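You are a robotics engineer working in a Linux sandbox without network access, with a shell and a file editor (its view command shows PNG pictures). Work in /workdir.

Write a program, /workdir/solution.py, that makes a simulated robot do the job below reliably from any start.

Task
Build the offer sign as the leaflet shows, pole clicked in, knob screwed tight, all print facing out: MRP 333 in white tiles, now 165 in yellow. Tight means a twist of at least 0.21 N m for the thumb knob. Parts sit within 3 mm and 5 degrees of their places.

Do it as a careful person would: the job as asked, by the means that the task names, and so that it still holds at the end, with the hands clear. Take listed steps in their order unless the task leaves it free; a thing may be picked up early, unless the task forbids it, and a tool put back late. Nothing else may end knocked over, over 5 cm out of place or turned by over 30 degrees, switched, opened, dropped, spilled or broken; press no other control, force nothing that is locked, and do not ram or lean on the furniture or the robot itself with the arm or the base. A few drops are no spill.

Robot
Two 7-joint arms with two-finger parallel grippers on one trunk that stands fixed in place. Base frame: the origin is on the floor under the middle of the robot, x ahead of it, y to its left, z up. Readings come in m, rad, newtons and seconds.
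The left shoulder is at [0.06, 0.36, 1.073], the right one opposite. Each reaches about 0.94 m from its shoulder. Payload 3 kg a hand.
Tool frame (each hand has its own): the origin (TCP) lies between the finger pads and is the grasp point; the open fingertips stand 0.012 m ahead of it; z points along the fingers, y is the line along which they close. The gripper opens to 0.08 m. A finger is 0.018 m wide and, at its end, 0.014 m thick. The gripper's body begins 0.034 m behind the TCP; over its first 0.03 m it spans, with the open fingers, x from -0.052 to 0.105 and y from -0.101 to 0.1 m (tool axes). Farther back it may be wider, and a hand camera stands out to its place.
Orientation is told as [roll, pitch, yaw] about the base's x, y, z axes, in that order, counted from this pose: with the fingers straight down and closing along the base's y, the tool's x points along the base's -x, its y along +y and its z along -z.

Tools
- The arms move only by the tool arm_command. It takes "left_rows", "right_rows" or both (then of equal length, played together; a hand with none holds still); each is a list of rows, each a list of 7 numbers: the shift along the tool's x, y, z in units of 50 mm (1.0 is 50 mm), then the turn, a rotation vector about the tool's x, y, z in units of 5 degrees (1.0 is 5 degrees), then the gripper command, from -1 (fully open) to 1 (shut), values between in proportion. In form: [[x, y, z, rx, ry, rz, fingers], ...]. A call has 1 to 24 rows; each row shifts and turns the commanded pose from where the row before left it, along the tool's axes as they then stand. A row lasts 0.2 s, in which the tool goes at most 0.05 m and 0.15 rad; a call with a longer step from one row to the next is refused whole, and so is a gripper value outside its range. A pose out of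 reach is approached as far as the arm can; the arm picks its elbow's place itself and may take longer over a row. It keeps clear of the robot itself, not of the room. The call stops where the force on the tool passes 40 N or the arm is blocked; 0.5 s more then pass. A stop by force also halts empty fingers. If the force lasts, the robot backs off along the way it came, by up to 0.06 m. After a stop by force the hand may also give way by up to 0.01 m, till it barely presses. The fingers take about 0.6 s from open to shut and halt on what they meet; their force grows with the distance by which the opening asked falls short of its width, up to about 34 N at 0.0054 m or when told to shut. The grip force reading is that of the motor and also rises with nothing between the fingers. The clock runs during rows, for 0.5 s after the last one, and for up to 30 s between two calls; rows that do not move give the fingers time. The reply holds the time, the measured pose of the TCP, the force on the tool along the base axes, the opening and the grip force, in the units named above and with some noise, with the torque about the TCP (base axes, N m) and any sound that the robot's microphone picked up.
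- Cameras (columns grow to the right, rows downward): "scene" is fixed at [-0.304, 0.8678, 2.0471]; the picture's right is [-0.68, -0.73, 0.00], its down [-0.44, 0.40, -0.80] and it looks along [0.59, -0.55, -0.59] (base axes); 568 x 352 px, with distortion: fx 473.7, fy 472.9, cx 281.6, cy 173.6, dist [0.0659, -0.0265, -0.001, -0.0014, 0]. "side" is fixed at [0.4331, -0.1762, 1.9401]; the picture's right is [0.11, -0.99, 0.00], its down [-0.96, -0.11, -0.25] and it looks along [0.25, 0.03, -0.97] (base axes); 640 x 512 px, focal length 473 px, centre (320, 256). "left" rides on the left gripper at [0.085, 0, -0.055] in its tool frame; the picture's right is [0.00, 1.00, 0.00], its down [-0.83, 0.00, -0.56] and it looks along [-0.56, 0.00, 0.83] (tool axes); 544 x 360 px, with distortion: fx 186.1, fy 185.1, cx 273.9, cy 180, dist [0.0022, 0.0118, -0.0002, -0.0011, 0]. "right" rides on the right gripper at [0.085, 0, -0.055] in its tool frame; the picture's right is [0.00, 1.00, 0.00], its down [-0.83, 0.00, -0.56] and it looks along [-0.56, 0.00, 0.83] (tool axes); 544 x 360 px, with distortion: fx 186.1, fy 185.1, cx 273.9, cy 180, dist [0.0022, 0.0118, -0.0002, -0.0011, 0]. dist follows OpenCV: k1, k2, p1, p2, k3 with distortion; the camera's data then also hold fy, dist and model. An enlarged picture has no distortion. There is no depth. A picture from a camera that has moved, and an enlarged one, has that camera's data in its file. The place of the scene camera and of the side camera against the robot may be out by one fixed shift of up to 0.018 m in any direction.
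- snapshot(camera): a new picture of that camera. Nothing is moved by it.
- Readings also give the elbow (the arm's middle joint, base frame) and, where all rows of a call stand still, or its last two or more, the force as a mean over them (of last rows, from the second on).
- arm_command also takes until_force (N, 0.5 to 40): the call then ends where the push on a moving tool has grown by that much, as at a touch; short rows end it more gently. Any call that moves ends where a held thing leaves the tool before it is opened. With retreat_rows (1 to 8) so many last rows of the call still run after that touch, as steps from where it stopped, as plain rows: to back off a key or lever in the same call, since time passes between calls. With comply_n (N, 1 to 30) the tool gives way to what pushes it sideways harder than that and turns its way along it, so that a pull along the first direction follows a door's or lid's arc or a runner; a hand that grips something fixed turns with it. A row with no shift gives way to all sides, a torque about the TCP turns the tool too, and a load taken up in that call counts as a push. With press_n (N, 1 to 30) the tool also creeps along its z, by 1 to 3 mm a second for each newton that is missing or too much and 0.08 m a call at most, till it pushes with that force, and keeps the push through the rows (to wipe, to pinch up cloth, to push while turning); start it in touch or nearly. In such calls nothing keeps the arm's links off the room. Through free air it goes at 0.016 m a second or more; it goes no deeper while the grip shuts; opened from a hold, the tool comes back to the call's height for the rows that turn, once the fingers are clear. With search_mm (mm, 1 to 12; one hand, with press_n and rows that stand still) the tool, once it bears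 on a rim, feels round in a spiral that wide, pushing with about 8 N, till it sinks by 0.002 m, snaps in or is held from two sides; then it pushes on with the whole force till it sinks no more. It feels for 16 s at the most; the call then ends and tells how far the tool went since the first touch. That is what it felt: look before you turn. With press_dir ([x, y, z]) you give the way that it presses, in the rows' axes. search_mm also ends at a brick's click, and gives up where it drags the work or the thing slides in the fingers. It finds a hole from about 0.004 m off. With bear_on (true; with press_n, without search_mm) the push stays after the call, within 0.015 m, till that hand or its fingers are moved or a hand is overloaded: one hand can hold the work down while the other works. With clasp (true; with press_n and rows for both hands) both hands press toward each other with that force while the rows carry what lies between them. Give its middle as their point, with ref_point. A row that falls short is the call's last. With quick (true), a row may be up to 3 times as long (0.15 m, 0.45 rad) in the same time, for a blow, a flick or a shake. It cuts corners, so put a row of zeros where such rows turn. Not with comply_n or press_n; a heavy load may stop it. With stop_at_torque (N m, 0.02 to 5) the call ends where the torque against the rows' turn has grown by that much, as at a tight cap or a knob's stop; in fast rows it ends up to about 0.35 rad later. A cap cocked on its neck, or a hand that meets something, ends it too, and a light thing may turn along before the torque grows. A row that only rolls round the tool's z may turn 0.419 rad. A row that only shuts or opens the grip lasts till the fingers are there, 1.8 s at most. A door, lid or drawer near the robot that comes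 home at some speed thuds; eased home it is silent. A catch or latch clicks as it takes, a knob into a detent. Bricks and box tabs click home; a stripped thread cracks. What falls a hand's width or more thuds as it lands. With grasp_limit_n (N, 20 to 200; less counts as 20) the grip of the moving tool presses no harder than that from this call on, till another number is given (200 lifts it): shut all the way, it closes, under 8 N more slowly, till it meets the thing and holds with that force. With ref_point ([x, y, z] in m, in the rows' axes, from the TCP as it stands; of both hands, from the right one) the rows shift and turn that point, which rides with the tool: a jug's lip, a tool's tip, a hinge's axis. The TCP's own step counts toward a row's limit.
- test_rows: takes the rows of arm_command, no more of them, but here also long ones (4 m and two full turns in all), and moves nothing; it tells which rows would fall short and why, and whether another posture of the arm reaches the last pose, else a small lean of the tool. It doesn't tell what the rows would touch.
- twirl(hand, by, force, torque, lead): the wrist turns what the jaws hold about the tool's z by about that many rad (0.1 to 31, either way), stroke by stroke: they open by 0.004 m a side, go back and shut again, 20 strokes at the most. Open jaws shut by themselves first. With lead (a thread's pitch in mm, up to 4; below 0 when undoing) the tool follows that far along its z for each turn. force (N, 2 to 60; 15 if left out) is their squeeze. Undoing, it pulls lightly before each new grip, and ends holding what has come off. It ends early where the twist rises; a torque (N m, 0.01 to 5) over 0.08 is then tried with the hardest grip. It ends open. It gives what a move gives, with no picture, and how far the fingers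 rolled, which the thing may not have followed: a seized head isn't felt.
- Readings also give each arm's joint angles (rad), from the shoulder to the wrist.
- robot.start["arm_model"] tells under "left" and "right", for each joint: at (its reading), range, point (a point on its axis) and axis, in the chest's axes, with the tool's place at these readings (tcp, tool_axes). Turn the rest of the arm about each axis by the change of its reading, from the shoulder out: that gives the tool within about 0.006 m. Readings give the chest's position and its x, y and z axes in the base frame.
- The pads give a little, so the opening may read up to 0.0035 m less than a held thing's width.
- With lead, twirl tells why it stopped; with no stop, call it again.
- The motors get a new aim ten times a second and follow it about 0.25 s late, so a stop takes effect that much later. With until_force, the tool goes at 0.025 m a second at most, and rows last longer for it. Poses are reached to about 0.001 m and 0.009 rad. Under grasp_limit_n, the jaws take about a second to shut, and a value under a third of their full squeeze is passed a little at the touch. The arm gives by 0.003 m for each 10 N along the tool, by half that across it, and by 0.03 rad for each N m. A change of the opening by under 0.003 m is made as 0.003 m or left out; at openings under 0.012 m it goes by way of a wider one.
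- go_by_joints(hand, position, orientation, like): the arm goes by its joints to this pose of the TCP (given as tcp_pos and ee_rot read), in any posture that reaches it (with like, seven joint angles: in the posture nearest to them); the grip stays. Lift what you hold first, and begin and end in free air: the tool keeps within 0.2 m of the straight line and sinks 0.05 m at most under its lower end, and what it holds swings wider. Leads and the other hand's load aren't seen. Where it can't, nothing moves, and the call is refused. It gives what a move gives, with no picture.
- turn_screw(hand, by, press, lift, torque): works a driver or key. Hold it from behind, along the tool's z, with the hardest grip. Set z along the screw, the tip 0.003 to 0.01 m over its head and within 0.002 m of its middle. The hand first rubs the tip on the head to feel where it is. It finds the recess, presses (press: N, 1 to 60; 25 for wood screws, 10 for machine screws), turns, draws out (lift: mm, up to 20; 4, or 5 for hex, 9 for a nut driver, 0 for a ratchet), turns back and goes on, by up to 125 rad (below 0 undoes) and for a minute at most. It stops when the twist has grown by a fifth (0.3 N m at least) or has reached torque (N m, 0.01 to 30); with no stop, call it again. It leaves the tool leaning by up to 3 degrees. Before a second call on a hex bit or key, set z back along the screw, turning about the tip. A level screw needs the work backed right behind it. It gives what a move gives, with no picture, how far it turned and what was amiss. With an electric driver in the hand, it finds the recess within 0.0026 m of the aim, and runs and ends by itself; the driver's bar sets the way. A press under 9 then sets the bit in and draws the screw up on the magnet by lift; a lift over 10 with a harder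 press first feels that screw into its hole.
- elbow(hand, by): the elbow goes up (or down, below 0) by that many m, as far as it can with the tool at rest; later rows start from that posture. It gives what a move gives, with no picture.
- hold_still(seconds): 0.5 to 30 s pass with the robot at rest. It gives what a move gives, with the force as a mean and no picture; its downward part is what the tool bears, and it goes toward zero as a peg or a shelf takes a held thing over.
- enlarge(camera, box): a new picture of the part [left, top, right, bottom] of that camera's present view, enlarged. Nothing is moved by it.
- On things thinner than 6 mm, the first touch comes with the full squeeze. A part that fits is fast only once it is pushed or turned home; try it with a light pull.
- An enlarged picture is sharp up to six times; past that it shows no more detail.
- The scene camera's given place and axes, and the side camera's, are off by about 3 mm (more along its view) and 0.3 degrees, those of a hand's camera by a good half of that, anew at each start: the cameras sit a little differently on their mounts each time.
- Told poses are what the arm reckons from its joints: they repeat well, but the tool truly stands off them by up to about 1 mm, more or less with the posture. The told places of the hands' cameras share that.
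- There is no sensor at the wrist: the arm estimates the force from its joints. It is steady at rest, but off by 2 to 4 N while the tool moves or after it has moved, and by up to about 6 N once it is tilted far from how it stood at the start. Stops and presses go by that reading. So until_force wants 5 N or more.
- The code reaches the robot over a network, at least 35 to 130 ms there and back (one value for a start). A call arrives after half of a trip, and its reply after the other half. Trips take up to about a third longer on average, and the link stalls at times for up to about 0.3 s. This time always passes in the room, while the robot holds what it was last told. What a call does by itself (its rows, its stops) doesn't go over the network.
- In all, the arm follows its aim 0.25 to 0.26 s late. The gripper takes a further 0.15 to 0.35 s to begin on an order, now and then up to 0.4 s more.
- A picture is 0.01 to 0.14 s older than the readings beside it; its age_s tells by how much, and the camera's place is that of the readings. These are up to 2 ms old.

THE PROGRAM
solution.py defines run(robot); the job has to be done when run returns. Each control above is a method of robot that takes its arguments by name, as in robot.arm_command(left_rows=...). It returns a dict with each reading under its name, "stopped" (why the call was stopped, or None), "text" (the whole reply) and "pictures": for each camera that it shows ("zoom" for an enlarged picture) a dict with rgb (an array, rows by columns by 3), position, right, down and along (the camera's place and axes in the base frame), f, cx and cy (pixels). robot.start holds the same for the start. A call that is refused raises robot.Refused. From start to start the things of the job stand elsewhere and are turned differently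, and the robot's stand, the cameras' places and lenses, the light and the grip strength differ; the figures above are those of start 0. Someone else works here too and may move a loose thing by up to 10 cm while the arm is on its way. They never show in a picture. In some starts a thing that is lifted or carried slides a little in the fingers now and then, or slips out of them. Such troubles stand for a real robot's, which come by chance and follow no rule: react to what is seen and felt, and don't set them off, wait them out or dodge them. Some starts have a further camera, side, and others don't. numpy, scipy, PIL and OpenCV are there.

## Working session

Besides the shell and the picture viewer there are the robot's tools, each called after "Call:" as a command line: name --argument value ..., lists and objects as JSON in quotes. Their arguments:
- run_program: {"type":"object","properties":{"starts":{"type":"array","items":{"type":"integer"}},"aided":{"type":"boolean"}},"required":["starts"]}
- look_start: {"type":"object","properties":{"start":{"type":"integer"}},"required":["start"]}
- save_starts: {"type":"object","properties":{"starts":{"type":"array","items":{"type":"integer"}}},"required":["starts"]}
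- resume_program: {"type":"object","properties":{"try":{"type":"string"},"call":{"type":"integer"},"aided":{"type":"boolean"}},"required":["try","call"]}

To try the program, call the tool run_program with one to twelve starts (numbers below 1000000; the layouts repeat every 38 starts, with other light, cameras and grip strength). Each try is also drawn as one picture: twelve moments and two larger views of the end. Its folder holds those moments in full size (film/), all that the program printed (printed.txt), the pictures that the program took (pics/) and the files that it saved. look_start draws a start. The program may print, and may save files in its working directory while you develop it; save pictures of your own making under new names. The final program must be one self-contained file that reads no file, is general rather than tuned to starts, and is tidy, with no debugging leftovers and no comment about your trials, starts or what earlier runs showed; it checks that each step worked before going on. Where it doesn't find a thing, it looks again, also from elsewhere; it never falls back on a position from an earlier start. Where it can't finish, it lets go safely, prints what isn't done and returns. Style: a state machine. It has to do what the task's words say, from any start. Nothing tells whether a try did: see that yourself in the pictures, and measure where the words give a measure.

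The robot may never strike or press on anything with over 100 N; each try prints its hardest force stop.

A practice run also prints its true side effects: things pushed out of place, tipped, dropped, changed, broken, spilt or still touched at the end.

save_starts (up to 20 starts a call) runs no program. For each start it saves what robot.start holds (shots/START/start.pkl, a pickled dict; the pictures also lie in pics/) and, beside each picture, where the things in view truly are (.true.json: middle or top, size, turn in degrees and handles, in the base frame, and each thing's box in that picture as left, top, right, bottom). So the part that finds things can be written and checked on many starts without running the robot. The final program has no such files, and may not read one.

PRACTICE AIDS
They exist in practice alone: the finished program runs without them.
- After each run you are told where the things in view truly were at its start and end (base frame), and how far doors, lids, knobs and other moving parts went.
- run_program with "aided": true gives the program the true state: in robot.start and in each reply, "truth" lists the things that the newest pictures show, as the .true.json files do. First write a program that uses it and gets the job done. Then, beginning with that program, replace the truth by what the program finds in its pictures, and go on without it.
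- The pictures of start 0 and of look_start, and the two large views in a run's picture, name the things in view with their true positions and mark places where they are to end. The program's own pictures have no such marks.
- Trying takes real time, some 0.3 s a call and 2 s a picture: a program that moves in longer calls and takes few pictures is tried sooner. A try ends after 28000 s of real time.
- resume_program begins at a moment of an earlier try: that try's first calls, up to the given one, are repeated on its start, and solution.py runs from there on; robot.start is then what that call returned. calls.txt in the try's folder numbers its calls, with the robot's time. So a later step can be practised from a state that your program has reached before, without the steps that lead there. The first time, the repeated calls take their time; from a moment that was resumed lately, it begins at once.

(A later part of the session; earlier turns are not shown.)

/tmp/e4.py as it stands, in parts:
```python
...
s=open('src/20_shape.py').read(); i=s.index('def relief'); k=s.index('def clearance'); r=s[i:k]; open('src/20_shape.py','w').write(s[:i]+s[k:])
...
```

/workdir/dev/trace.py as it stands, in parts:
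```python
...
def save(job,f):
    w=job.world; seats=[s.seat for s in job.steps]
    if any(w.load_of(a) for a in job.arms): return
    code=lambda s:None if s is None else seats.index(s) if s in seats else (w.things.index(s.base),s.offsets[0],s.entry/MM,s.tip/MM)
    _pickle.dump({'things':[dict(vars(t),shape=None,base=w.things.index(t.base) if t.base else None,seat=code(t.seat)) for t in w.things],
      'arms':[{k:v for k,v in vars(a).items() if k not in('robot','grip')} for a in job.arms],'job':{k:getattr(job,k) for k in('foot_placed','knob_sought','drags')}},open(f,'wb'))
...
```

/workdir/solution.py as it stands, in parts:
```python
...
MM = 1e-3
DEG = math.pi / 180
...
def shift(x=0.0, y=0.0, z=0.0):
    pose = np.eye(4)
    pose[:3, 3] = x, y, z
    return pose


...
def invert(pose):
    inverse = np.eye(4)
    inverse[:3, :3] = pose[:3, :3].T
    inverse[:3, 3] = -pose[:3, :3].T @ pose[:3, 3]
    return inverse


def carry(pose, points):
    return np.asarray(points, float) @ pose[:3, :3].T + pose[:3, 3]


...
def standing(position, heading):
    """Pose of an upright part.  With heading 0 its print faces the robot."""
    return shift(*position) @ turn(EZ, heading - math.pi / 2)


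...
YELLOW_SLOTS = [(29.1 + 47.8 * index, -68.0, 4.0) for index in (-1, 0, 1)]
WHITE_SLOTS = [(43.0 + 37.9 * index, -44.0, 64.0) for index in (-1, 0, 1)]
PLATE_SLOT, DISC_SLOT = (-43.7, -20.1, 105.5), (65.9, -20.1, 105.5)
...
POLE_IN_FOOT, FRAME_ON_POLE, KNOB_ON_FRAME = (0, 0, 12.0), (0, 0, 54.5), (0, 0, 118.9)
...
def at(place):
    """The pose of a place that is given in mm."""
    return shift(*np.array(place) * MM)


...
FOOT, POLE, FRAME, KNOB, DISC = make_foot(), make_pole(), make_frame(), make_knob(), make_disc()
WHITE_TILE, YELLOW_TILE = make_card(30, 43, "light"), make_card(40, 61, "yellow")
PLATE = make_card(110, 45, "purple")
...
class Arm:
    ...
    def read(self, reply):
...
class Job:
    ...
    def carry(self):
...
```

Call:
run_program --starts '[290,291,292,293,294,295,296,297,298,299,300,301]'

```text
start 290: the program ran to its end; ended at 1017 s after 510 calls; force stops 0; side effects: none; picture: runs/063_start290/film.png
truly, at the start (base frame, m): sign foot middle [0.605, 0.036, 0.9], turned -102.0 degrees; sign frame middle [0.667, -0.215, 0.944], turned -90.0 degrees; name plate middle [0.548, -0.168, 0.906], turned -90.0 degrees; offer disc middle [0.568, -0.278, 0.929], turned -90.0 degrees; white number three tile middle [0.552, 0.449, 0.905], turned -90.0 degrees; white number three tile middle [0.552, 0.335, 0.905], turned -90.0 degrees; white number three tile middle [0.552, 0.221, 0.905], turned -90.0 degrees; yellow number one tile middle [0.608, 0.335, 0.914], turned -90.0 degrees; yellow number six tile middle [0.608, 0.221, 0.914], turned -90.0 degrees; yellow number five tile middle [0.608, 0.449, 0.914], turned -90.0 degrees; sign pole middle [0.704, -0.355, 0.974], turned -90.0 degrees; thumb knob middle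 [0.834, -0.252, 0.888], turned -178.0 degrees; yellow number seven tile middle [0.608, 0.392, 0.914], turned -90.0 degrees; yellow number eight tile middle [0.608, 0.278, 0.914], turned -90.0 degrees; white number eight tile middle [0.552, 0.392, 0.905], turned -90.0 degrees; white number two tile middle [0.552, 0.278, 0.905], turned -90.0 degrees
truly, at the end (base frame, m): sign foot middle [0.605, 0.036, 0.9], turned -102.0 degrees; sign frame middle [0.616, 0.034, 1.003], turned -102.0 degrees; name plate middle [0.635, 0.074, 1.071], turned -102.0 degrees; offer disc middle [0.614, -0.034, 1.094], turned -102.0 degrees; white number three tile middle [0.602, 0.032, 1.028], turned -101.0 degrees; white number three tile middle [0.594, -0.005, 1.028], turned -102.0 degrees; white number three tile middle [0.586, -0.042, 1.028], turned -102.0 degrees; yellow number one tile middle [0.584, 0.061, 0.977], turned -102.0 degrees; yellow number six tile middle [0.574, 0.013, 0.977], turned -102.0 degrees; yellow number five tile middle [0.562, -0.033, 0.977], turned -102.0 degrees; sign pole middle [0.646, 0.028, 0.979], turned -102.0 degrees; thumb knob middle [0.646, 0.028, 1.073], turned -111.0 degrees; white number eight tile middle [0.552, 0.392, 0.905], turned -90.0 degrees; yellow number seven tile middle [0.608, 0.392, 0.914], turned -90.0 degrees; white number two tile middle [0.552, 0.278, 0.905], turned -90.0 degrees; number tile holder middle [0.58, 0.335, 0.887], turned -90.0 degrees
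truly, parts that move: spray bottle trigger turns from 0 (shut) to 20 (open) degrees: -0 at the start, -0 to -0 on the way, -0 at the end
Setback: the yellow tile did not go in.
The sign is built.

start 291: the program ran to its end; ended at 932 s after 515 calls; force stops 0; side effects: none; picture: runs/063_start291/film.png
truly, at the start (base frame, m): sign foot middle [0.716, 0.002, 0.9], turned -89.0 degrees; sign frame middle [0.766, -0.237, 0.944], turned -94.0 degrees; name plate middle [0.651, -0.181, 0.906], turned -94.0 degrees; offer disc middle [0.663, -0.292, 0.929], turned -94.0 degrees; white number three tile middle [0.652, 0.399, 0.905], turned -90.0 degrees; white number three tile middle [0.652, 0.285, 0.905], turned -90.0 degrees; white number three tile middle [0.652, 0.171, 0.905], turned -90.0 degrees; yellow number one tile middle [0.708, 0.285, 0.914], turned -90.0 degrees; yellow number six tile middle [0.708, 0.171, 0.914], turned -90.0 degrees; yellow number five tile middle [0.708, 0.399, 0.914], turned -90.0 degrees; sign pole middle [0.793, -0.379, 0.974], turned -94.0 degrees; thumb knob middle [0.771, -0.442, 0.888], turned 40.0 degrees; white number eight tile middle [0.652, 0.342, 0.905], turned -90.0 degrees; white number two tile middle [0.652, 0.228, 0.905], turned -90.0 degrees; yellow number seven tile middle [0.708, 0.342, 0.914], turned -90.0 degrees; yellow number eight tile middle [0.708, 0.228, 0.914], turned -90.0 degrees
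truly, at the end (base frame, m): sign foot middle [0.685, 0.004, 0.9], turned -89.0 degrees; sign frame middle [0.696, 0.004, 1.003], turned -89.0 degrees; name plate middle [0.706, 0.049, 1.071], turned -89.0 degrees; offer disc middle [0.707, -0.061, 1.094], turned -89.0 degrees; white number three tile middle [0.683, -0.001, 1.028], turned -89.0 degrees; white number three tile middle [0.683, -0.039, 1.028], turned -89.0 degrees; white number three tile middle [0.684, -0.076, 1.028], turned -89.0 degrees; yellow number one tile middle [0.658, 0.022, 0.977], turned -89.0 degrees; yellow number six tile middle [0.659, -0.026, 0.977], turned -89.0 degrees; yellow number five tile middle [0.66, -0.073, 0.977], turned -89.0 degrees; sign pole middle [0.727, 0.005, 0.979], turned -179.0 degrees; thumb knob middle [0.727, 0.005, 1.073], turned 59.0 degrees; white number eight tile middle [0.652, 0.342, 0.905], turned -90.0 degrees; yellow number seven tile middle [0.708, 0.342, 0.914], turned -90.0 degrees
truly, parts that move: spray bottle trigger turns from 0 (shut) to 20 (open) degrees: -0 at the start, -0 to -0 on the way, -0 at the end
Setback: the frame is not where it was.
The sign is built.

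start 292: the program ran to its end; ended at 829 s after 478 calls; force stops 0; side effects: none; picture: runs/063_start292/film.png
truly, at the start (base frame, m): sign foot middle [0.761, -0.075, 0.9], turned -89.0 degrees; sign frame middle [0.764, -0.303, 0.944], turned -90.0 degrees; name plate middle [0.645, -0.255, 0.906], turned -90.0 degrees; offer disc middle [0.665, -0.365, 0.929], turned -90.0 degrees; white number three tile middle [0.652, 0.349, 0.905], turned -90.0 degrees; white number three tile middle [0.652, 0.235, 0.905], turned -90.0 degrees; white number three tile middle [0.652, 0.121, 0.905], turned -90.0 degrees; yellow number one tile middle [0.708, 0.235, 0.914], turned -90.0 degrees; yellow number six tile middle [0.708, 0.121, 0.914], turned -90.0 degrees; yellow number five tile middle [0.708, 0.349, 0.914], turned -90.0 degrees; sign pole middle [0.8, -0.443, 0.974], turned -90.0 degrees; thumb knob middle [0.641, -0.508, 0.888], turned -118.0 degrees; white number two tile middle [0.652, 0.178, 0.905], turned -90.0 degrees; white number eight tile middle [0.652, 0.292, 0.905], turned -90.0 degrees; yellow number eight tile middle [0.708, 0.178, 0.914], turned -90.0 degrees; number tile holder middle [0.68, 0.235, 0.887], turned -90.0 degrees
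truly, at the end (base frame, m): sign foot middle [0.717, -0.077, 0.9], turned -89.0 degrees; sign frame middle [0.727, -0.077, 1.003], turned -89.0 degrees; name plate middle [0.737, -0.032, 1.071], turned -89.0 degrees; offer disc middle [0.739, -0.142, 1.094], turned -88.0 degrees; white number three tile middle [0.714, -0.083, 1.028], turned -89.0 degrees; white number three tile middle [0.715, -0.12, 1.028], turned -89.0 degrees; white number three tile middle [0.716, -0.158, 1.028], turned -89.0 degrees; yellow number one tile middle [0.69, -0.058, 0.977], turned -89.0 degrees; yellow number six tile middle [0.691, -0.107, 0.977], turned -89.0 degrees; yellow number five tile middle [0.691, -0.154, 0.977], turned -89.0 degrees; sign pole middle [0.759, -0.076, 0.979], turned -89.0 degrees; thumb knob middle [0.759, -0.076, 1.073], turned -103.0 degrees; white number eight tile middle [0.652, 0.292, 0.905], turned -90.0 degrees
truly, parts that move: spray bottle trigger turns from 0 (shut) to 20 (open) degrees: -0 at the start, -0 to -0 on the way, -0 at the end
The sign is built.

start 293: the program ran to its end; ended at 856 s after 462 calls; force stops 0; side effects: none; picture: runs/063_start293/film.png
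truly, at the start (base frame, m): sign foot middle [0.632, -0.063, 0.9], turned -91.0 degrees; sign frame middle [0.667, -0.337, 0.944], turned -91.0 degrees; name plate middle [0.549, -0.287, 0.906], turned -91.0 degrees; offer disc middle [0.567, -0.397, 0.929], turned -91.0 degrees; white number three tile middle [0.552, 0.349, 0.905], turned -90.0 degrees; white number three tile middle [0.552, 0.235, 0.905], turned -90.0 degrees; white number three tile middle [0.552, 0.121, 0.905], turned -90.0 degrees; yellow number one tile middle [0.608, 0.235, 0.914], turned -90.0 degrees; yellow number six tile middle [0.608, 0.121, 0.914], turned -90.0 degrees; yellow number five tile middle [0.608, 0.349, 0.914], turned -90.0 degrees; sign pole middle [0.701, -0.478, 0.974], turned -91.0 degrees; thumb knob middle [0.829, -0.372, 0.888], turned -119.0 degrees; yellow number seven tile middle [0.608, 0.292, 0.914], turned -90.0 degrees; yellow number eight tile middle [0.608, 0.178, 0.914], turned -90.0 degrees; offer sign leaflet middle [0.78, 0.292, 1.009], turned -78.0 degrees; white number eight tile middle [0.552, 0.292, 0.905], turned -90.0 degrees
truly, at the end (base frame, m): sign foot middle [0.634, -0.063, 0.9], turned -91.0 degrees; sign frame middle [0.644, -0.063, 1.003], turned -91.0 degrees; name plate middle [0.656, -0.019, 1.071], turned -91.0 degrees; offer disc middle [0.654, -0.129, 1.094], turned -91.0 degrees; white number three tile middle [0.632, -0.067, 1.028], turned -91.0 degrees; white number three tile middle [0.631, -0.106, 1.028], turned -91.0 degrees; white number three tile middle [0.63, -0.143, 1.028], turned -91.0 degrees; yellow number one tile middle [0.607, -0.044, 0.977], turned -91.0 degrees; yellow number six tile middle [0.607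, -0.092, 0.977], turned -91.0 degrees; yellow number five tile middle [0.606, -0.14, 0.977], turned -91.0 degrees; sign pole middle [0.676, -0.064, 0.979], turned -1.0 degrees; thumb knob middle [0.676, -0.064, 1.073], turned -73.0 degrees; white number eight tile middle [0.552, 0.292, 0.905], turned -90.0 degrees; sign parts holder middle [0.621, -0.358, 0.895], turned -91.0 degrees; yellow number seven tile middle [0.608, 0.292, 0.914], turned -90.0 degrees; number tile holder middle [0.58, 0.235, 0.887], turned -90.0 degrees
truly, parts that move: spray bottle trigger turns from 0 (shut) to 20 (open) degrees: -0 at the start, -0 to -0 on the way, -0 at the end
The sign is built.

start 294: the program ran to its end; ended at 1004 s after 564 calls; force stops 0; side effects: none; picture: runs/063_start294/film.png
truly, at the start (base frame, m): sign foot middle [0.754, -0.007, 0.9], turned -85.0 degrees; sign frame middle [0.81, -0.245, 0.944], turned -90.0 degrees; name plate middle [0.691, -0.197, 0.906], turned -90.0 degrees; offer disc middle [0.712, -0.307, 0.929], turned -90.0 degrees; white number three tile middle [0.702, 0.399, 0.905], turned -90.0 degrees; white number three tile middle [0.702, 0.285, 0.905], turned -90.0 degrees; white number three tile middle [0.702, 0.171, 0.905], turned -90.0 degrees; yellow number one tile middle [0.758, 0.285, 0.914], turned -90.0 degrees; yellow number six tile middle [0.758, 0.171, 0.914], turned -90.0 degrees; yellow number five tile middle [0.758, 0.399, 0.914], turned -90.0 degrees; sign pole middle [0.847, -0.384, 0.974], turned -90.0 degrees; thumb knob middle [0.806, -0.485, 0.888], turned -56.0 degrees; white number two tile middle [0.702, 0.228, 0.905], turned -90.0 degrees; white number eight tile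 middle [0.702, 0.342, 0.905], turned -90.0 degrees; yellow number eight tile middle [0.758, 0.228, 0.914], turned -90.0 degrees; yellow number seven tile middle [0.758, 0.342, 0.914], turned -90.0 degrees
truly, at the end (base frame, m): sign foot middle [0.685, -0.012, 0.9], turned -85.0 degrees; sign frame middle [0.696, -0.012, 1.003], turned -84.0 degrees; name plate middle [0.703, 0.032, 1.071], turned -84.0 degrees; offer disc middle [0.714, -0.077, 1.094], turned -84.0 degrees; white number three tile middle [0.684, -0.019, 1.028], turned -84.0 degrees; white number three tile middle [0.687, -0.056, 1.028], turned -84.0 degrees; white number three tile middle [0.691, -0.093, 1.028], turned -84.0 degrees; yellow number one tile middle [0.657, 0.003, 0.977], turned -84.0 degrees; yellow number six tile middle [0.662, -0.045, 0.977], turned -84.0 degrees; yellow number five tile middle [0.668, -0.092, 0.977], turned -84.0 degrees; sign pole middle [0.727, -0.009, 0.979], turned 6.0 degrees; thumb knob middle [0.727, -0.009, 1.073], turned -37.0 degrees; white number eight tile middle [0.702, 0.341, 0.905], turned -90.0 degrees
truly, parts that move: spray bottle trigger turns from 0 (shut) to 20 (open) degrees: -0 at the start, -0 to -0 on the way, -0 at the end
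Setback: the name plate did not go in.
The sign is built.

start 295: the program ran to its end; ended at 935 s after 527 calls; force stops 0; side effects: none; picture: runs/063_start295/film.png
truly, at the start (base frame, m): sign foot middle [0.757, -0.065, 0.9], turned -91.0 degrees; sign frame middle [0.814, -0.303, 0.944], turned -90.0 degrees; name plate middle [0.695, -0.255, 0.906], turned -90.0 degrees; offer disc middle [0.715, -0.365, 0.929], turned -90.0 degrees; white number three tile middle [0.702, 0.349, 0.905], turned -90.0 degrees; white number three tile middle [0.702, 0.235, 0.905], turned -90.0 degrees; white number three tile middle [0.702, 0.121, 0.905], turned -90.0 degrees; yellow number one tile middle [0.758, 0.235, 0.914], turned -90.0 degrees; yellow number six tile middle [0.758, 0.121, 0.914], turned -90.0 degrees; yellow number five tile middle [0.758, 0.349, 0.914], turned -90.0 degrees; sign pole middle [0.85, -0.443, 0.974], turned -90.0 degrees; thumb knob middle [0.785, -0.593, 0.888], turned -92.0 degrees; white number eight tile middle [0.702, 0.292, 0.905], turned -90.0 degrees; white number two tile middle [0.702, 0.178, 0.905], turned -90.0 degrees; sign parts holder middle [0.77, -0.325, 0.895], turned -90.0 degrees; yellow number seven tile middle [0.758, 0.292, 0.914], turned -90.0 degrees
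truly, at the end (base frame, m): sign foot middle [0.712, -0.068, 0.9], turned -91.0 degrees; sign frame middle [0.722, -0.069, 1.003], turned -91.0 degrees; name plate middle [0.734, -0.024, 1.071], turned -91.0 degrees; offer disc middle [0.734, -0.135, 1.094], turned -91.0 degrees; white number three tile middle [0.71, -0.073, 1.028], turned -91.0 degrees; white number three tile middle [0.709, -0.111, 1.028], turned -91.0 degrees; white number three tile middle [0.709, -0.149, 1.028], turned -91.0 degrees; yellow number one tile middle [0.686, -0.05, 0.977], turned -91.0 degrees; yellow number six tile middle [0.685, -0.098, 0.977], turned -91.0 degrees; yellow number five tile middle [0.685, -0.146, 0.977], turned -91.0 degrees; sign pole middle [0.754, -0.069, 0.979], turned -1.0 degrees; thumb knob middle [0.754, -0.069, 1.073], turned -73.0 degrees
truly, parts that move: spray bottle trigger turns from 0 (shut) to 20 (open) degrees: -0 at the start, -0 to -0 on the way, -0 at the end
The sign is built.

start 296: the program ran to its end; ended at 891 s after 509 calls; force stops 0; side effects: none; picture: runs/063_start296/film.png
truly, at the start (base frame, m): sign foot middle [0.66, 0.086, 0.9], turned -76.0 degrees; sign frame middle [0.714, -0.153, 0.944], turned -90.0 degrees; name plate middle [0.595, -0.105, 0.906], turned -90.0 degrees; offer disc middle [0.615, -0.215, 0.929], turned -90.0 degrees; white number three tile middle [0.602, 0.499, 0.905], turned -90.0 degrees; white number three tile middle [0.602, 0.385, 0.905], turned -90.0 degrees; white number three tile middle [0.602, 0.271, 0.905], turned -90.0 degrees; yellow number one tile middle [0.658, 0.385, 0.914], turned -90.0 degrees; yellow number six tile middle [0.658,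 0.271, 0.914], turned -90.0 degrees; yellow number five tile middle [0.658, 0.499, 0.914], turned -90.0 degrees; sign pole middle [0.75, -0.293, 0.974], turned -90.0 degrees; thumb knob middle [0.638, -0.305, 0.896], turned 15.0 degrees; sign parts holder middle [0.67, -0.175, 0.895], turned -90.0 degrees; white number two tile middle [0.602, 0.328, 0.905], turned -90.0 degrees; price card middle [0.916, -0.305, 1.215], turned -90.0 degrees; sponge middle [0.835, -0.11, 0.892]
truly, at the end (base frame, m): sign foot middle [0.661, 0.086, 0.9], turned -76.0 degrees; sign frame middle [0.671, 0.088, 1.003], turned -76.0 degrees; name plate middle [0.671, 0.134, 1.071], turned -76.0 degrees; offer disc middle [0.695, 0.026, 1.094], turned -76.0 degrees; white number three tile middle [0.659, 0.08, 1.028], turned -76.0 degrees; white number three tile middle [0.668, 0.043, 1.028], turned -77.0 degrees; white number three tile middle [0.677, 0.007, 1.028], turned -76.0 degrees; yellow number one tile middle [0.63, 0.098, 0.977], turned -76.0 degrees; yellow number six tile middle [0.642, 0.051, 0.977], turned -76.0 degrees; yellow number five tile middle [0.653, 0.005, 0.977], turned -76.0 degrees; sign pole middle [0.701, 0.096, 0.979], turned -166.0 degrees; thumb knob middle [0.701, 0.096, 1.073], turned 29.0 degrees; white number eight tile middle [0.602, 0.442, 0.905], turned -90.0 degrees; yellow number seven tile middle [0.658, 0.442, 0.914], turned -90.0 degrees; white number two tile middle [0.602, 0.328, 0.905], turned -90.0 degrees; number tile holder middle [0.63, 0.385, 0.887], turned -90.0 degrees
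truly, parts that move: spray bottle trigger turns from 0 (shut) to 20 (open) degrees: -0 at the start, -0 to -0 on the way, -0 at the end
Setback: the disc does not sit home.
The sign is built.

start 297: the program ran to its end; ended at 933 s after 552 calls; force stops 0; side effects: none; picture: runs/063_start297/film.png
truly, at the start (base frame, m): sign foot middle [0.723, 0.038, 0.9], turned -82.0 degrees; sign frame middle [0.766, -0.238, 0.944], turned -93.0 degrees; name plate middle [0.65, -0.183, 0.906], turned -93.0 degrees; offer disc middle [0.663, -0.294, 0.929], turned -93.0 degrees; white number three tile middle [0.652, 0.449, 0.905], turned -90.0 degrees; white number three tile middle [0.652, 0.335, 0.905], turned -90.0 degrees; white number three tile middle [0.652, 0.221, 0.905], turned -90.0 degrees; yellow number one tile middle [0.708, 0.335, 0.914], turned -90.0 degrees; yellow number six tile middle [0.708, 0.221, 0.914], turned -90.0 degrees; yellow number five tile middle [0.708, 0.449, 0.914], turned -90.0 degrees; sign pole middle [0.794, -0.38, 0.974], turned -93.0 degrees; thumb knob middle [0.73, -0.447, 0.888], turned -176.0 degrees; white number two tile middle [0.652, 0.278, 0.905], turned -90.0 degrees; yellow number eight tile middle [0.708, 0.278, 0.914], turned -90.0 degrees; white number eight tile middle [0.652, 0.392, 0.905], turned -90.0 degrees; number tile holder middle [0.68, 0.335, 0.887], turned -90.0 degrees
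truly, at the end (base frame, m): sign foot middle [0.703, 0.04, 0.9], turned -82.0 degrees; sign frame middle [0.713, 0.041, 1.003], turned -82.0 degrees; name plate middle [0.718, 0.085, 1.071], turned -82.0 degrees; offer disc middle [0.732, -0.023, 1.094], turned -82.0 degrees; white number three tile middle [0.701, 0.034, 1.028], turned -82.0 degrees; white number three tile middle [0.707, -0.003, 1.028], turned -82.0 degrees; white number three tile middle [0.712, -0.041, 1.028], turned -82.0 degrees; yellow number one tile middle [0.675, 0.054, 0.977], turned -82.0 degrees; yellow number six tile middle [0.681, 0.006, 0.977], turned -82.0 degrees; yellow number five tile middle [0.687, -0.041, 0.977], turned -82.0 degrees; sign pole middle [0.744, 0.046, 0.979], turned -82.0 degrees; thumb knob middle [0.744, 0.045, 1.073], turned 176.0 degrees; white number eight tile middle [0.652, 0.392, 0.905], turned -90.0 degrees; yellow number seven tile middle [0.708, 0.392, 0.914], turned -90.0 degrees; white number two tile middle [0.652, 0.278, 0.905], turned -90.0 degrees; number tile holder middle [0.68, 0.335, 0.887], turned -90.0 degrees
truly, parts that move: spray bottle trigger turns from 0 (shut) to 20 (open) degrees: -0 at the start, -0 to -0 on the way, -0 at the end
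Setback: the disc did not go in.
The sign is built.

start 298: the program ran to its end; ended at 1128 s after 629 calls; force stops 0; side effects: none; picture: runs/063_start298/film.png
truly, at the start (base frame, m): sign foot middle [0.755, 0.046, 0.9], turned -94.0 degrees; sign frame middle [0.814, -0.203, 0.944], turned -90.0 degrees; name plate middle [0.695, -0.155, 0.906], turned -90.0 degrees; offer disc middle [0.715, -0.265, 0.929], turned -90.0 degrees; white number three tile middle [0.702, 0.449, 0.905], turned -90.0 degrees; white number three tile middle [0.702, 0.335, 0.905], turned -90.0 degrees; white number three tile middle [0.702, 0.221, 0.905], turned -90.0 degrees; yellow number one tile middle [0.758, 0.335, 0.914], turned -90.0 degrees; yellow number six tile middle [0.758, 0.221, 0.914], turned -90.0 degrees; yellow number five tile middle [0.758, 0.449, 0.914], turned -90.0 degrees; sign pole middle [0.85, -0.343, 0.974], turned -90.0 degrees; thumb knob middle [0.643, -0.287, 0.888], turned -50.0 degrees; white number two tile middle [0.702, 0.278, 0.905], turned -90.0 degrees; yellow number eight tile middle [0.758, 0.278, 0.914], turned -90.0 degrees; white number eight tile middle [0.702, 0.392, 0.905], turned -90.0 degrees; number tile holder middle [0.73, 0.335, 0.887], turned -90.0 degrees
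truly, at the end (base frame, m): sign foot middle [0.701, 0.05, 0.9], turned -94.0 degrees; sign frame middle [0.712, 0.049, 1.003], turned -94.0 degrees; name plate middle [0.725, 0.092, 1.071], turned -94.0 degrees; offer disc middle [0.718, -0.018, 1.094], turned -93.0 degrees; white number three tile middle [0.698, 0.045, 1.028], turned -94.0 degrees; white number three tile middle [0.696, 0.008, 1.028], turned -94.0 degrees; white number three tile middle [0.693, -0.031, 1.028], turned -94.0 degrees; yellow number one tile middle [0.676, 0.07, 0.977], turned -94.0 degrees; yellow number six tile middle [0.673, 0.023, 0.977], turned -94.0 degrees; yellow number five tile middle [0.67, -0.025, 0.977], turned -94.0 degrees; sign pole middle [0.743, 0.047, 0.979], turned -94.0 degrees; thumb knob middle [0.743, 0.047, 1.073], turned -46.0 degrees; white number eight tile middle [0.703, 0.392, 0.905], turned -90.0 degrees
truly, parts that move: spray bottle trigger turns from 0 (shut) to 20 (open) degrees: -0 at the start, -0 to -0 on the way, -0 at the end
Setback: the right arm was stopped: stopped in row 4 (right hand): the held thing left the tool; the commanded pose is now the measured one.
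Setback: the right arm was stopped: stopped in row 4 (right hand): the held thing left the tool; the commanded pose is now the measured one.
The sign is built.

start 299: the program ran to its end; ended at 1065 s after 559 calls; force stops 0; side effects: none; picture: runs/063_start299/film.png
truly, at the start (base frame, m): sign foot middle [0.807, 0.076, 0.9], turned -92.0 degrees; sign frame middle [0.814, -0.153, 0.944], turned -90.0 degrees; name plate middle [0.695, -0.105, 0.906], turned -90.0 degrees; offer disc middle [0.715, -0.215, 0.929], turned -90.0 degrees; white number three tile middle [0.702, 0.499, 0.905], turned -90.0 degrees; white number three tile middle [0.702, 0.385, 0.905], turned -90.0 degrees; white number three tile middle [0.702, 0.271, 0.905], turned -90.0 degrees; yellow number one tile middle [0.758, 0.385, 0.914], turned -90.0 degrees; yellow number six tile middle [0.758, 0.271, 0.914], turned -90.0 degrees; yellow number five tile middle [0.758, 0.499, 0.914], turned -90.0 degrees; sign pole middle [0.85, -0.293, 0.974], turned -90.0 degrees; thumb knob middle [0.696, -0.384, 0.888], turned 174.0 degrees; sign parts holder middle [0.77, -0.175, 0.895], turned -90.0 degrees; white number two tile middle [0.702, 0.328, 0.905], turned -90.0 degrees; white number eight tile middle [0.702, 0.442, 0.905], turned -90.0 degrees
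truly, at the end (base frame, m): sign foot middle [0.688, 0.07, 0.9], turned -93.0 degrees; sign frame middle [0.699, 0.07, 1.003], turned -93.0 degrees; name plate middle [0.712, 0.112, 1.071], turned -93.0 degrees; offer disc middle [0.707, 0.004, 1.094], turned -93.0 degrees; white number three tile middle [0.685, 0.065, 1.028], turned -93.0 degrees; white number three tile middle [0.683, 0.027, 1.028], turned -93.0 degrees; white number three tile middle [0.682, -0.01, 1.028], turned -93.0 degrees; yellow number one tile middle [0.663, 0.09, 0.977], turned -93.0 degrees; yellow number six tile middle [0.66, 0.042, 0.977], turned -93.0 degrees; yellow number five tile middle [0.658, -0.006, 0.977], turned -93.0 degrees; sign pole middle [0.73, 0.068, 0.979], turned -93.0 degrees; thumb knob middle [0.73, 0.068, 1.073], turned 177.0 degrees; white number eight tile middle [0.702, 0.442, 0.905], turned -90.0 degrees; white number two tile middle [0.702, 0.328, 0.905], turned -90.0 degrees
truly, parts that move: spray bottle trigger turns from 0 (shut) to 20 (open) degrees: -0 at the start, -0 to -0 on the way, -0 at the end
Setback: the foot is not where it was.
The sign is built.

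start 300: the program ran to its end; ended at 1046 s after 546 calls; force stops 0; side effects: none; picture: runs/063_start300/film.png
truly, at the start (base frame, m): sign foot middle [0.64, 0.0, 0.9], turned -90.0 degrees; sign frame middle [0.649, -0.232, 0.944], turned 90.0 degrees; name plate middle [0.543, -0.217, 0.906], turned -90.0 degrees; offer disc middle [0.562, -0.328, 0.929], turned -90.0 degrees; white number three tile middle [0.552, 0.399, 0.905], turned -90.0 degrees; white number three tile middle [0.552, 0.285, 0.905], turned -90.0 degrees; white number three tile middle [0.552, 0.171, 0.905], turned -90.0 degrees; yellow number one tile middle [0.608, 0.285, 0.914], turned -90.0 degrees; yellow number six tile middle [0.608, 0.171, 0.914], turned -90.0 degrees; yellow number five tile middle [0.608, 0.399, 0.914], turned -90.0 degrees; sign pole middle [0.696, -0.406, 0.974], turned -90.0 degrees; thumb knob middle [0.503, 0.03, 0.888], turned 65.0 degrees; white number two tile middle [0.552, 0.228, 0.905], turned -90.0 degrees; white number eight tile middle [0.552, 0.342, 0.905], turned -90.0 degrees; yellow number eight tile middle [0.608, 0.228, 0.914], turned -90.0 degrees; yellow number seven tile middle [0.608, 0.342, 0.914], turned -90.0 degrees
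truly, at the end (base frame, m): sign foot middle [0.64, 0.0, 0.9], turned -90.0 degrees; sign frame middle [0.651, 0.0, 1.003], turned -91.0 degrees; name plate middle [0.662, 0.044, 1.071], turned -91.0 degrees; offer disc middle [0.661, -0.065, 1.094], turned -91.0 degrees; white number three tile middle [0.638, -0.005, 1.028], turned -91.0 degrees; white number three tile middle [0.637, -0.043, 1.028], turned -91.0 degrees; white number three tile middle [0.637, -0.081, 1.028], turned -90.0 degrees; yellow number one tile middle [0.614, 0.02, 0.977], turned -90.0 degrees; yellow number six tile middle [0.614, -0.029, 0.977], turned -91.0 degrees; yellow number five tile middle [0.613, -0.077, 0.977], turned -91.0 degrees; sign pole middle [0.682, 0.0, 0.979], turned 0.0 degrees; thumb knob middle [0.682, 0.0, 1.073], turned 55.0 degrees; white number eight tile middle [0.552, 0.342, 0.905], turned -90.0 degrees; yellow number seven tile middle [0.608, 0.342, 0.914], turned -90.0 degrees; number tile holder middle [0.58, 0.285, 0.887], turned -90.0 degrees; white number two tile middle [0.552, 0.228, 0.905], turned -90.0 degrees
The sign is built.

start 301: the program ran to its end; ended at 848 s after 481 calls; force stops 0; side effects: none; picture: runs/063_start301/film.png
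truly, at the start (base frame, m): sign foot middle [0.773, -0.111, 0.9], turned -84.0 degrees; sign frame middle [0.769, -0.367, 0.944], turned -92.0 degrees; name plate middle [0.651, -0.315, 0.906], turned -92.0 degrees; offer disc middle [0.668, -0.426, 0.929], turned -92.0 degrees; white number three tile middle [0.652, 0.299, 0.905], turned -90.0 degrees; white number three tile middle [0.652, 0.185, 0.905], turned -90.0 degrees; white number three tile middle [0.652, 0.071, 0.905], turned -90.0 degrees; yellow number one tile middle [0.708, 0.185, 0.914], turned -90.0 degrees; yellow number six tile middle [0.708, 0.071, 0.914], turned -90.0 degrees; yellow number five tile middle [0.708, 0.299, 0.914], turned -90.0 degrees; sign pole middle [0.8, -0.508, 0.974], turned -92.0 degrees; thumb knob middle [0.613, -0.176, 0.888], turned 68.0 degrees; yellow number seven tile middle [0.708, 0.242, 0.914], turned -90.0 degrees; white number eight tile middle [0.652, 0.242, 0.905], turned -90.0 degrees; yellow number eight tile middle [0.708, 0.128, 0.914], turned -90.0 degrees; white number two tile middle [0.652, 0.128, 0.905], turned -90.0 degrees
truly, at the end (base frame, m): sign foot middle [0.732, -0.111, 0.9], turned -84.0 degrees; sign frame middle [0.743, -0.109, 1.003], turned -84.0 degrees; name plate middle [0.749, -0.064, 1.071], turned -84.0 degrees; offer disc middle [0.76, -0.174, 1.094], turned -84.0 degrees; white number three tile middle [0.738, -0.192, 1.028], turned -84.0 degrees; white number three tile middle [0.734, -0.153, 1.028], turned -85.0 degrees; white number three tile middle [0.73, -0.116, 1.028], turned -84.0 degrees; yellow number one tile middle [0.704, -0.095, 0.977], turned -84.0 degrees; yellow number six tile middle [0.71,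 -0.142, 0.977], turned -84.0 degrees; yellow number five tile middle [0.714, -0.19, 0.977], turned -84.0 degrees; sign pole middle [0.774, -0.106, 0.979], turned -84.0 degrees; thumb knob middle [0.774, -0.106, 1.073], turned 52.0 degrees
truly, parts that move: spray bottle trigger turns from 0 (shut) to 20 (open) degrees: -0 at the start, -0 to -0 on the way, -0 at the end
The sign is built.
```

```bash
cd /workdir && cat > dev/check063.py <<'E'
exec(open('/workdir/dev/core.py').read())
# frame xyz+turn | plate | disc | white x3 | yellow 1,6,5 | pole | knob   (mm, from the run's true end state)
T={290:([616,34,1003,-102],[635,74,1071],[614,-34,1094],[602,32,1028],[594,-5,1028],[586,-42,1028],[584,61,977],[574,13,977],[562,-33,977],[646,28,979],[646,28,1073]),
291:([696,4,1003,-89],[706,49,1071],[707,-61,1094],[683,-1,1028],[683,-39,1028],[684,-76,1028],[658,22,977],[659,-26,977],[660,-73,977],[727,5,979],[727,5,1073]),
292:([727,-77,1003,-89],[737,-32,1071],[739,-142,1094],[714,-83,1028],[715,-120,1028],[716,-158,1028],[690,-58,977],[691,-107,977],[691,-154,977],[759,-76,979],[759,-76,1073]),
293:([644,-63,1003,-91],[656,-19,1071],[654,-129,1094],[632,-67,1028],[631,-106,1028],[630,-143,1028],[607,-44,977],[607,-92,977],[606,-140,977],[676,-64,979],[676,-64,1073]),
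294:([696,-12,1003,-84],[703,32,1071],[714,-77,1094],[684,-19,1028],[687,-56,1028],[691,-93,1028],[657,3,977],[662,-45,977],[668,-92,977],[727,-9,979],[727,-9,1073]),
295:([722,-69,1003,-91],[734,-24,1071],[734,-135,1094],[710,-73,1028],[709,-111,1028],[709,-149,1028],[686,-50,977],[685,-98,977],[685,-146,977],[754,-69,979],[754,-69,1073]),
296:([671,88,1003,-76],[671,134,1071],[695,26,1094],[659,80,1028],[668,43,1028],[677,7,1028],[630,98,977],[642,51,977],[653,5,977],[701,96,979],[701,96,1073]),
297:([713,41,1003,-82],[718,85,1071],[732,-23,1094],[701,34,1028],[707,-3,1028],[712,-41,1028],[675,54,977],[681,6,977],[687,-41,977],[744,46,979],[744,45,1073]),
298:([712,49,1003,-94],[725,92,1071],[718,-18,1094],[698,45,1028],[696,8,1028],[693,-31,1028],[676,70,977],[673,23,977],[670,-25,977],[743,47,979],[743,47,1073]),
299:([699,70,1003,-93],[712,112,1071],[707,4,1094],[685,65,1028],[683,27,1028],[682,-10,1028],[663,90,977],[660,42,977],[658,-6,977],[730,68,979],[730,68,1073]),
300:([651,0,1003,-91],[662,44,1071],[661,-65,1094],[638,-5,1028],[637,-43,1028],[637,-81,1028],[614,20,977],[614,-29,977],[613,-77,977],[682,0,979],[682,0,1073]),
301:([743,-109,1003,-84],[749,-64,1071],[760,-174,1094],[730,-116,1028],[734,-153,1028],[738,-192,1028],[704,-95,977],[710,-142,977],[714,-190,977],[774,-106,979],[774,-106,1073])}
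want=[carry(at(p),s.middle) for p,s in [(PLATE_SLOT,PLATE),(DISC_SLOT,DISC),*[(p,WHITE_TILE) for p in WHITE_SLOTS],*[(p,YELLOW_TILE) for p in YELLOW_SLOTS]]]
want+=[carry(invert(at(FRAME_ON_POLE)),POLE.middle),carry(at(KNOB_ON_FRAME),KNOB.middle)]
for s,(f,*parts) in T.items():
    F=standing(np.array(f[:3])*MM,(f[3]+90)*DEG)@shift(*-FRAME.middle)
    print(s,np.linalg.norm(carry(invert(F),np.array(parts)*MM)-want,axis=1)/MM)
E
python3 dev/check063.py; cmp solution.py runs/063_start290/solution.py && echo "solution.py is the one that ran"; cp solution.py final_063.py; grep -n "#" solution.py | grep -v "# ---" | cut -c1-150; sed -n 1,14p solution.py; grep -n -i "truth\|open(\|imread\|pickle\|sleep" solution.py
```

```text
290 [0.89 1.91 0.23 0.32 0.44 1.11 0.56 1.65 0.64 0.57]
291 [1.23 1.18 0.37 0.55 1.13 0.43 0.37 0.55 0.73 0.66]
292 [1.23 0.89 0.69 0.55 0.84 1.11 0.78 0.55 1.43 1.4 ]
293 [0.92 0.71 1.59 1.03 0.93 0.36 0.93 0.96 1.43 1.4 ]
294 [1.24 0.92 0.84 0.35 0.89 0.3  0.17 1.07 0.69 0.62]
295 [1.68 2.55 1.59 1.26 1.78 0.98 0.93 1.76 1.45 1.42]
296 [1.16 2.42 0.41 0.55 1.   0.93 0.27 0.78 0.77 0.71]
297 [1.05 0.9  0.42 1.21 0.86 1.53 1.3  0.69 1.03 0.73]
298 [0.85 0.72 0.46 0.99 0.26 0.29 0.47 0.54 0.61 0.54]
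299 [1.2  1.02 0.78 0.91 0.48 0.66 0.93 1.18 0.7  0.63]
300 [0.81 1.29 0.36 0.24 0.74 0.66 0.93 0.96 0.78 0.72]
301 [0.66 0.9  0.65 0.35 1.19 0.7  1.02 0.63 0.69 0.62]
solution.py is the one that ran
17:# Geometry.  A pose is a 4x4 matrix.  Lengths are in m, but shapes are drawn in mm.
116:# Shapes: edges to be matched with pictures, coloured skin, and convex solids
117:# that hide things from a camera and stand in the way of a hand.
289:# The parts of the sign, their holders, the work station and the hand.
290:# Each part has its origin in the middle of its lower end.
511:# Vision: shapes are searched for in pictures and then fitted to their edges.
852:# A part that has fallen may lie in any attitude.  It is sought in several views at once.
856:# Where the print is on the front of a card: half its width, its lower end and its upper end, in mm.
1016:# The digits on the tiles.
1021:    ########## ...####... ..######.. #########. ...#####.. ########## ..######..
1022:    ########## .########. .########. #########. .########. ########## .########.
1023:    ########## .########. ########## #########. .########. ########## .###..###.
1024:    ...####### ####..#### .##...#### ###....... ###....##. ......#### ####..####
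1025:    ...####### ......#### ......#### ###....... ###....... .....####. .###..###.
1026:    ...####### ......###. .....####. ########.. ###.####.. .....####. .########.
1027:    ...####### .....####. ....####.. #########. #########. ....####.. .########.
1028:    ...####### .....###.. ....#####. ####..#### ########## ....####.. .########.
1029:    ...####### ....###... ......#### ......#### ####...### ...####... ####..####
1030:    ...####### ...####... ......#### ......#### ####...### ...####... ###....###
1031:    ...####### .#####.... ####..#### ####..#### ####..#### ..####.... ####..####
1032:    ...####### #########. ########## #########. .######### ..####.... ##########
1033:    ...####### ########## .########. .########. .########. .#####.... .########.
1034:    ...####### ########## ..######.. ..#####... ...####... .####..... ..#####...
1035:""".split()]).reshape(14, len(DIGITS), 10).transpose(1, 0, 2) == "#"
1060:# The arms: reach, motion, grip and the hands' cameras.
1128:    # Reach.  The first five also take stacks of poses.
1185:    # Motion
1347:    # Camera
1400:# The world as it is believed to be, and free ways through it.
1724:# Grips: the usual ones, and makeshifts for parts that have fallen.
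1731:# pose: the tool in the part's axes.  short: how far above the end of a slot the part has to be let go.
1732:# feel: how far past the pose the fingertips feel for what the part lies on.
1823:# Plans: which arm moves a part with which grip, and where it stops on the way.
1828:# offset: the part's end pose in the axes of the seat's base.  With no seat the part is just laid on the table.
2107:# Looking: where to stand, how to find a thing, and how to measure it.
2112:# How far a thing may stand off its believed pose: mm along, and degrees about, the base axes.
2452:# The job: a state machine.  Each state does one thing and gives the next one.
2457:# How many mm beside its measured place a part is tried, after it has met the rim so many times.
2515:    # Getting ready
2636:    # Moving a part
2818:    # Making a part fast
2906:    # Setbacks and the end
"""Builds the offer sign as its leaflet shows."""

import math
from collections import Counter, namedtuple
from contextlib import contextmanager, suppress
from functools import cached_property, lru_cache, partial
from itertools import combinations, islice, product

import cv2
import numpy as np
from scipy.sparse.csgraph import dijkstra
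from scipy.spatial import ConvexHull
from scipy.spatial.transform import Rotation
```

View /workdir/runs/063_start298/film.png

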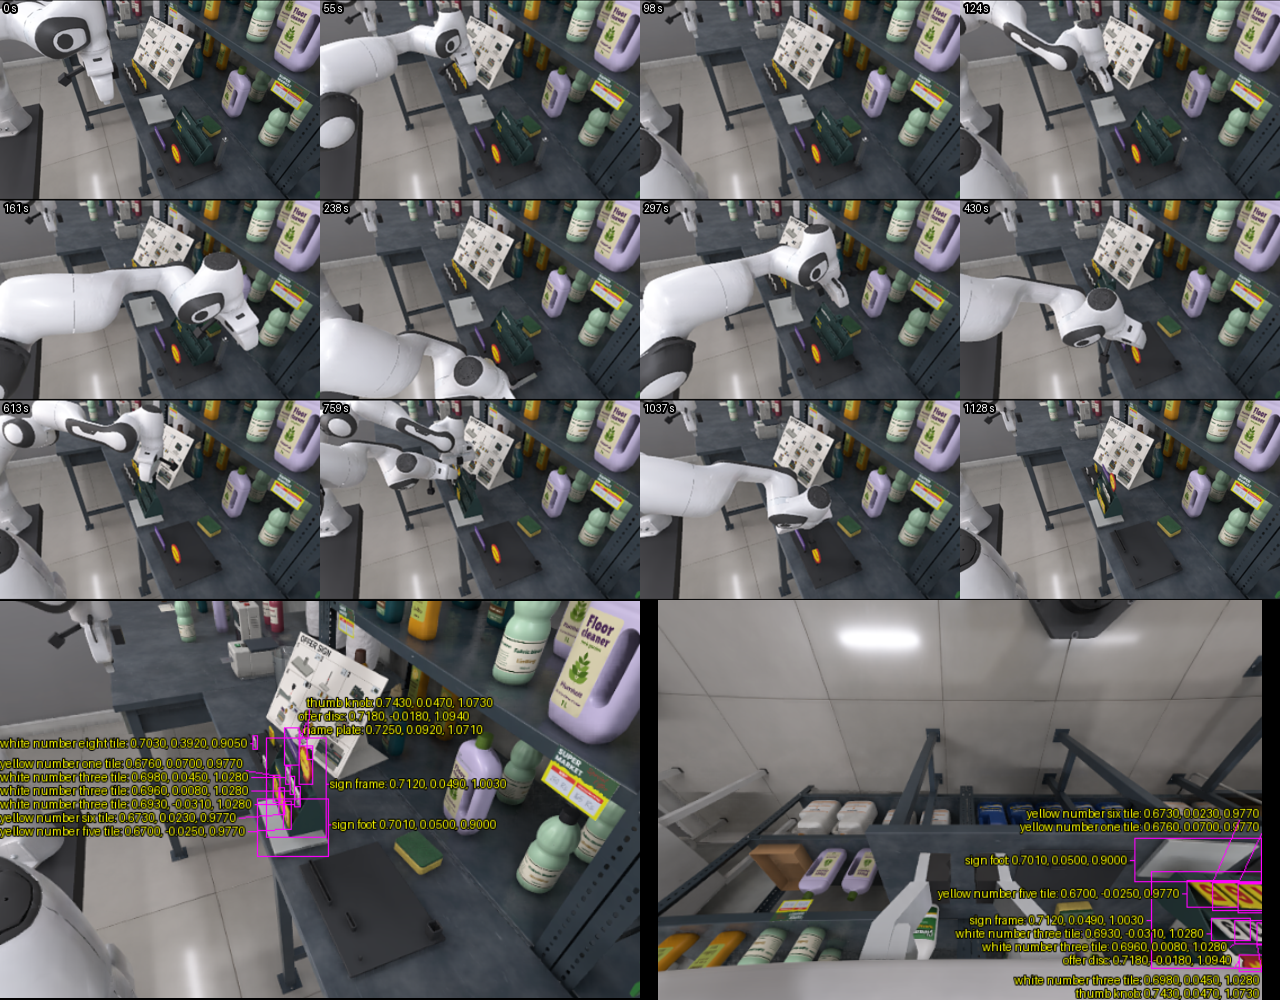

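```bash
cd /workdir && python3 - <<'E'
import glob,numpy as np
from PIL import Image,ImageDraw
W=Image.new('RGB',(4*400,3*265))
for i,s in enumerate(range(290,302)):
    f=sorted(glob.glob(f'runs/063_start{s}/pics/*_zoom.png'))[-9]
    im=Image.open(f).convert('RGB').rotate(0).resize((400,265)); im=Image.fromarray(np.clip(np.array(im)*1.3,0,255).astype('uint8')); ImageDraw.Draw(im).text((4,4),str(s),fill=(255,0,255)); W.paste(im,(i%4*400,i//4*265))
W.save('v/final063.png')
E
grep -h "" runs/063_start*/printed.txt | sort | uniq -c
```

```text
      1 Setback: the disc did not go in.
      1 Setback: the disc does not sit home.
      1 Setback: the foot is not where it was.
      1 Setback: the frame is not where it was.
      1 Setback: the name plate did not go in.
      2 Setback: the right arm was stopped: stopped in row 4 (right hand): the held thing left the tool; the commanded pose is now the measured one.
      1 Setback: the yellow tile did not go in.
     12 The sign is built.
```

View /workdir/v/final063.png

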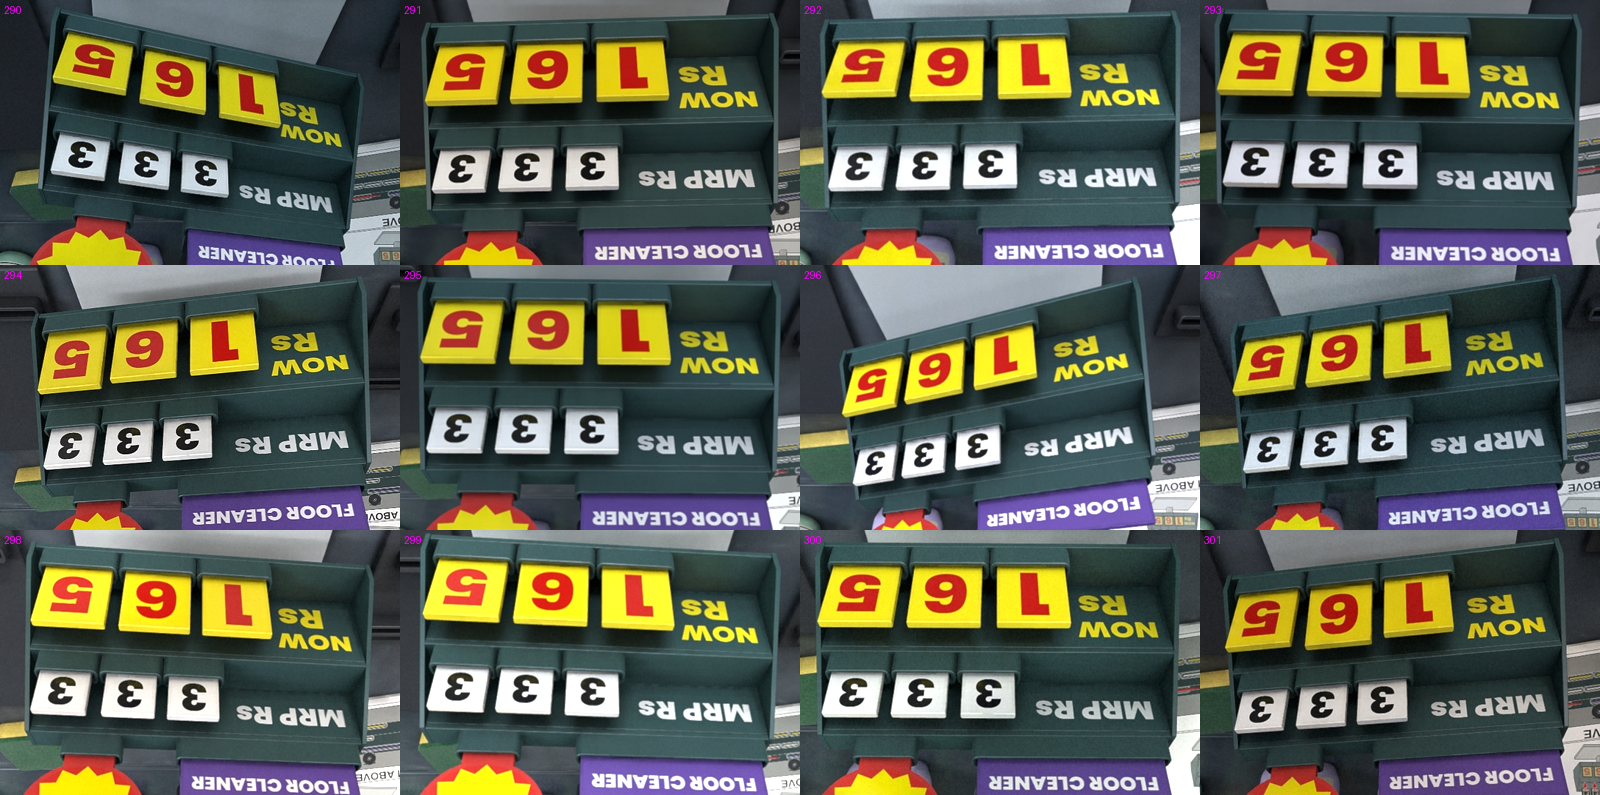

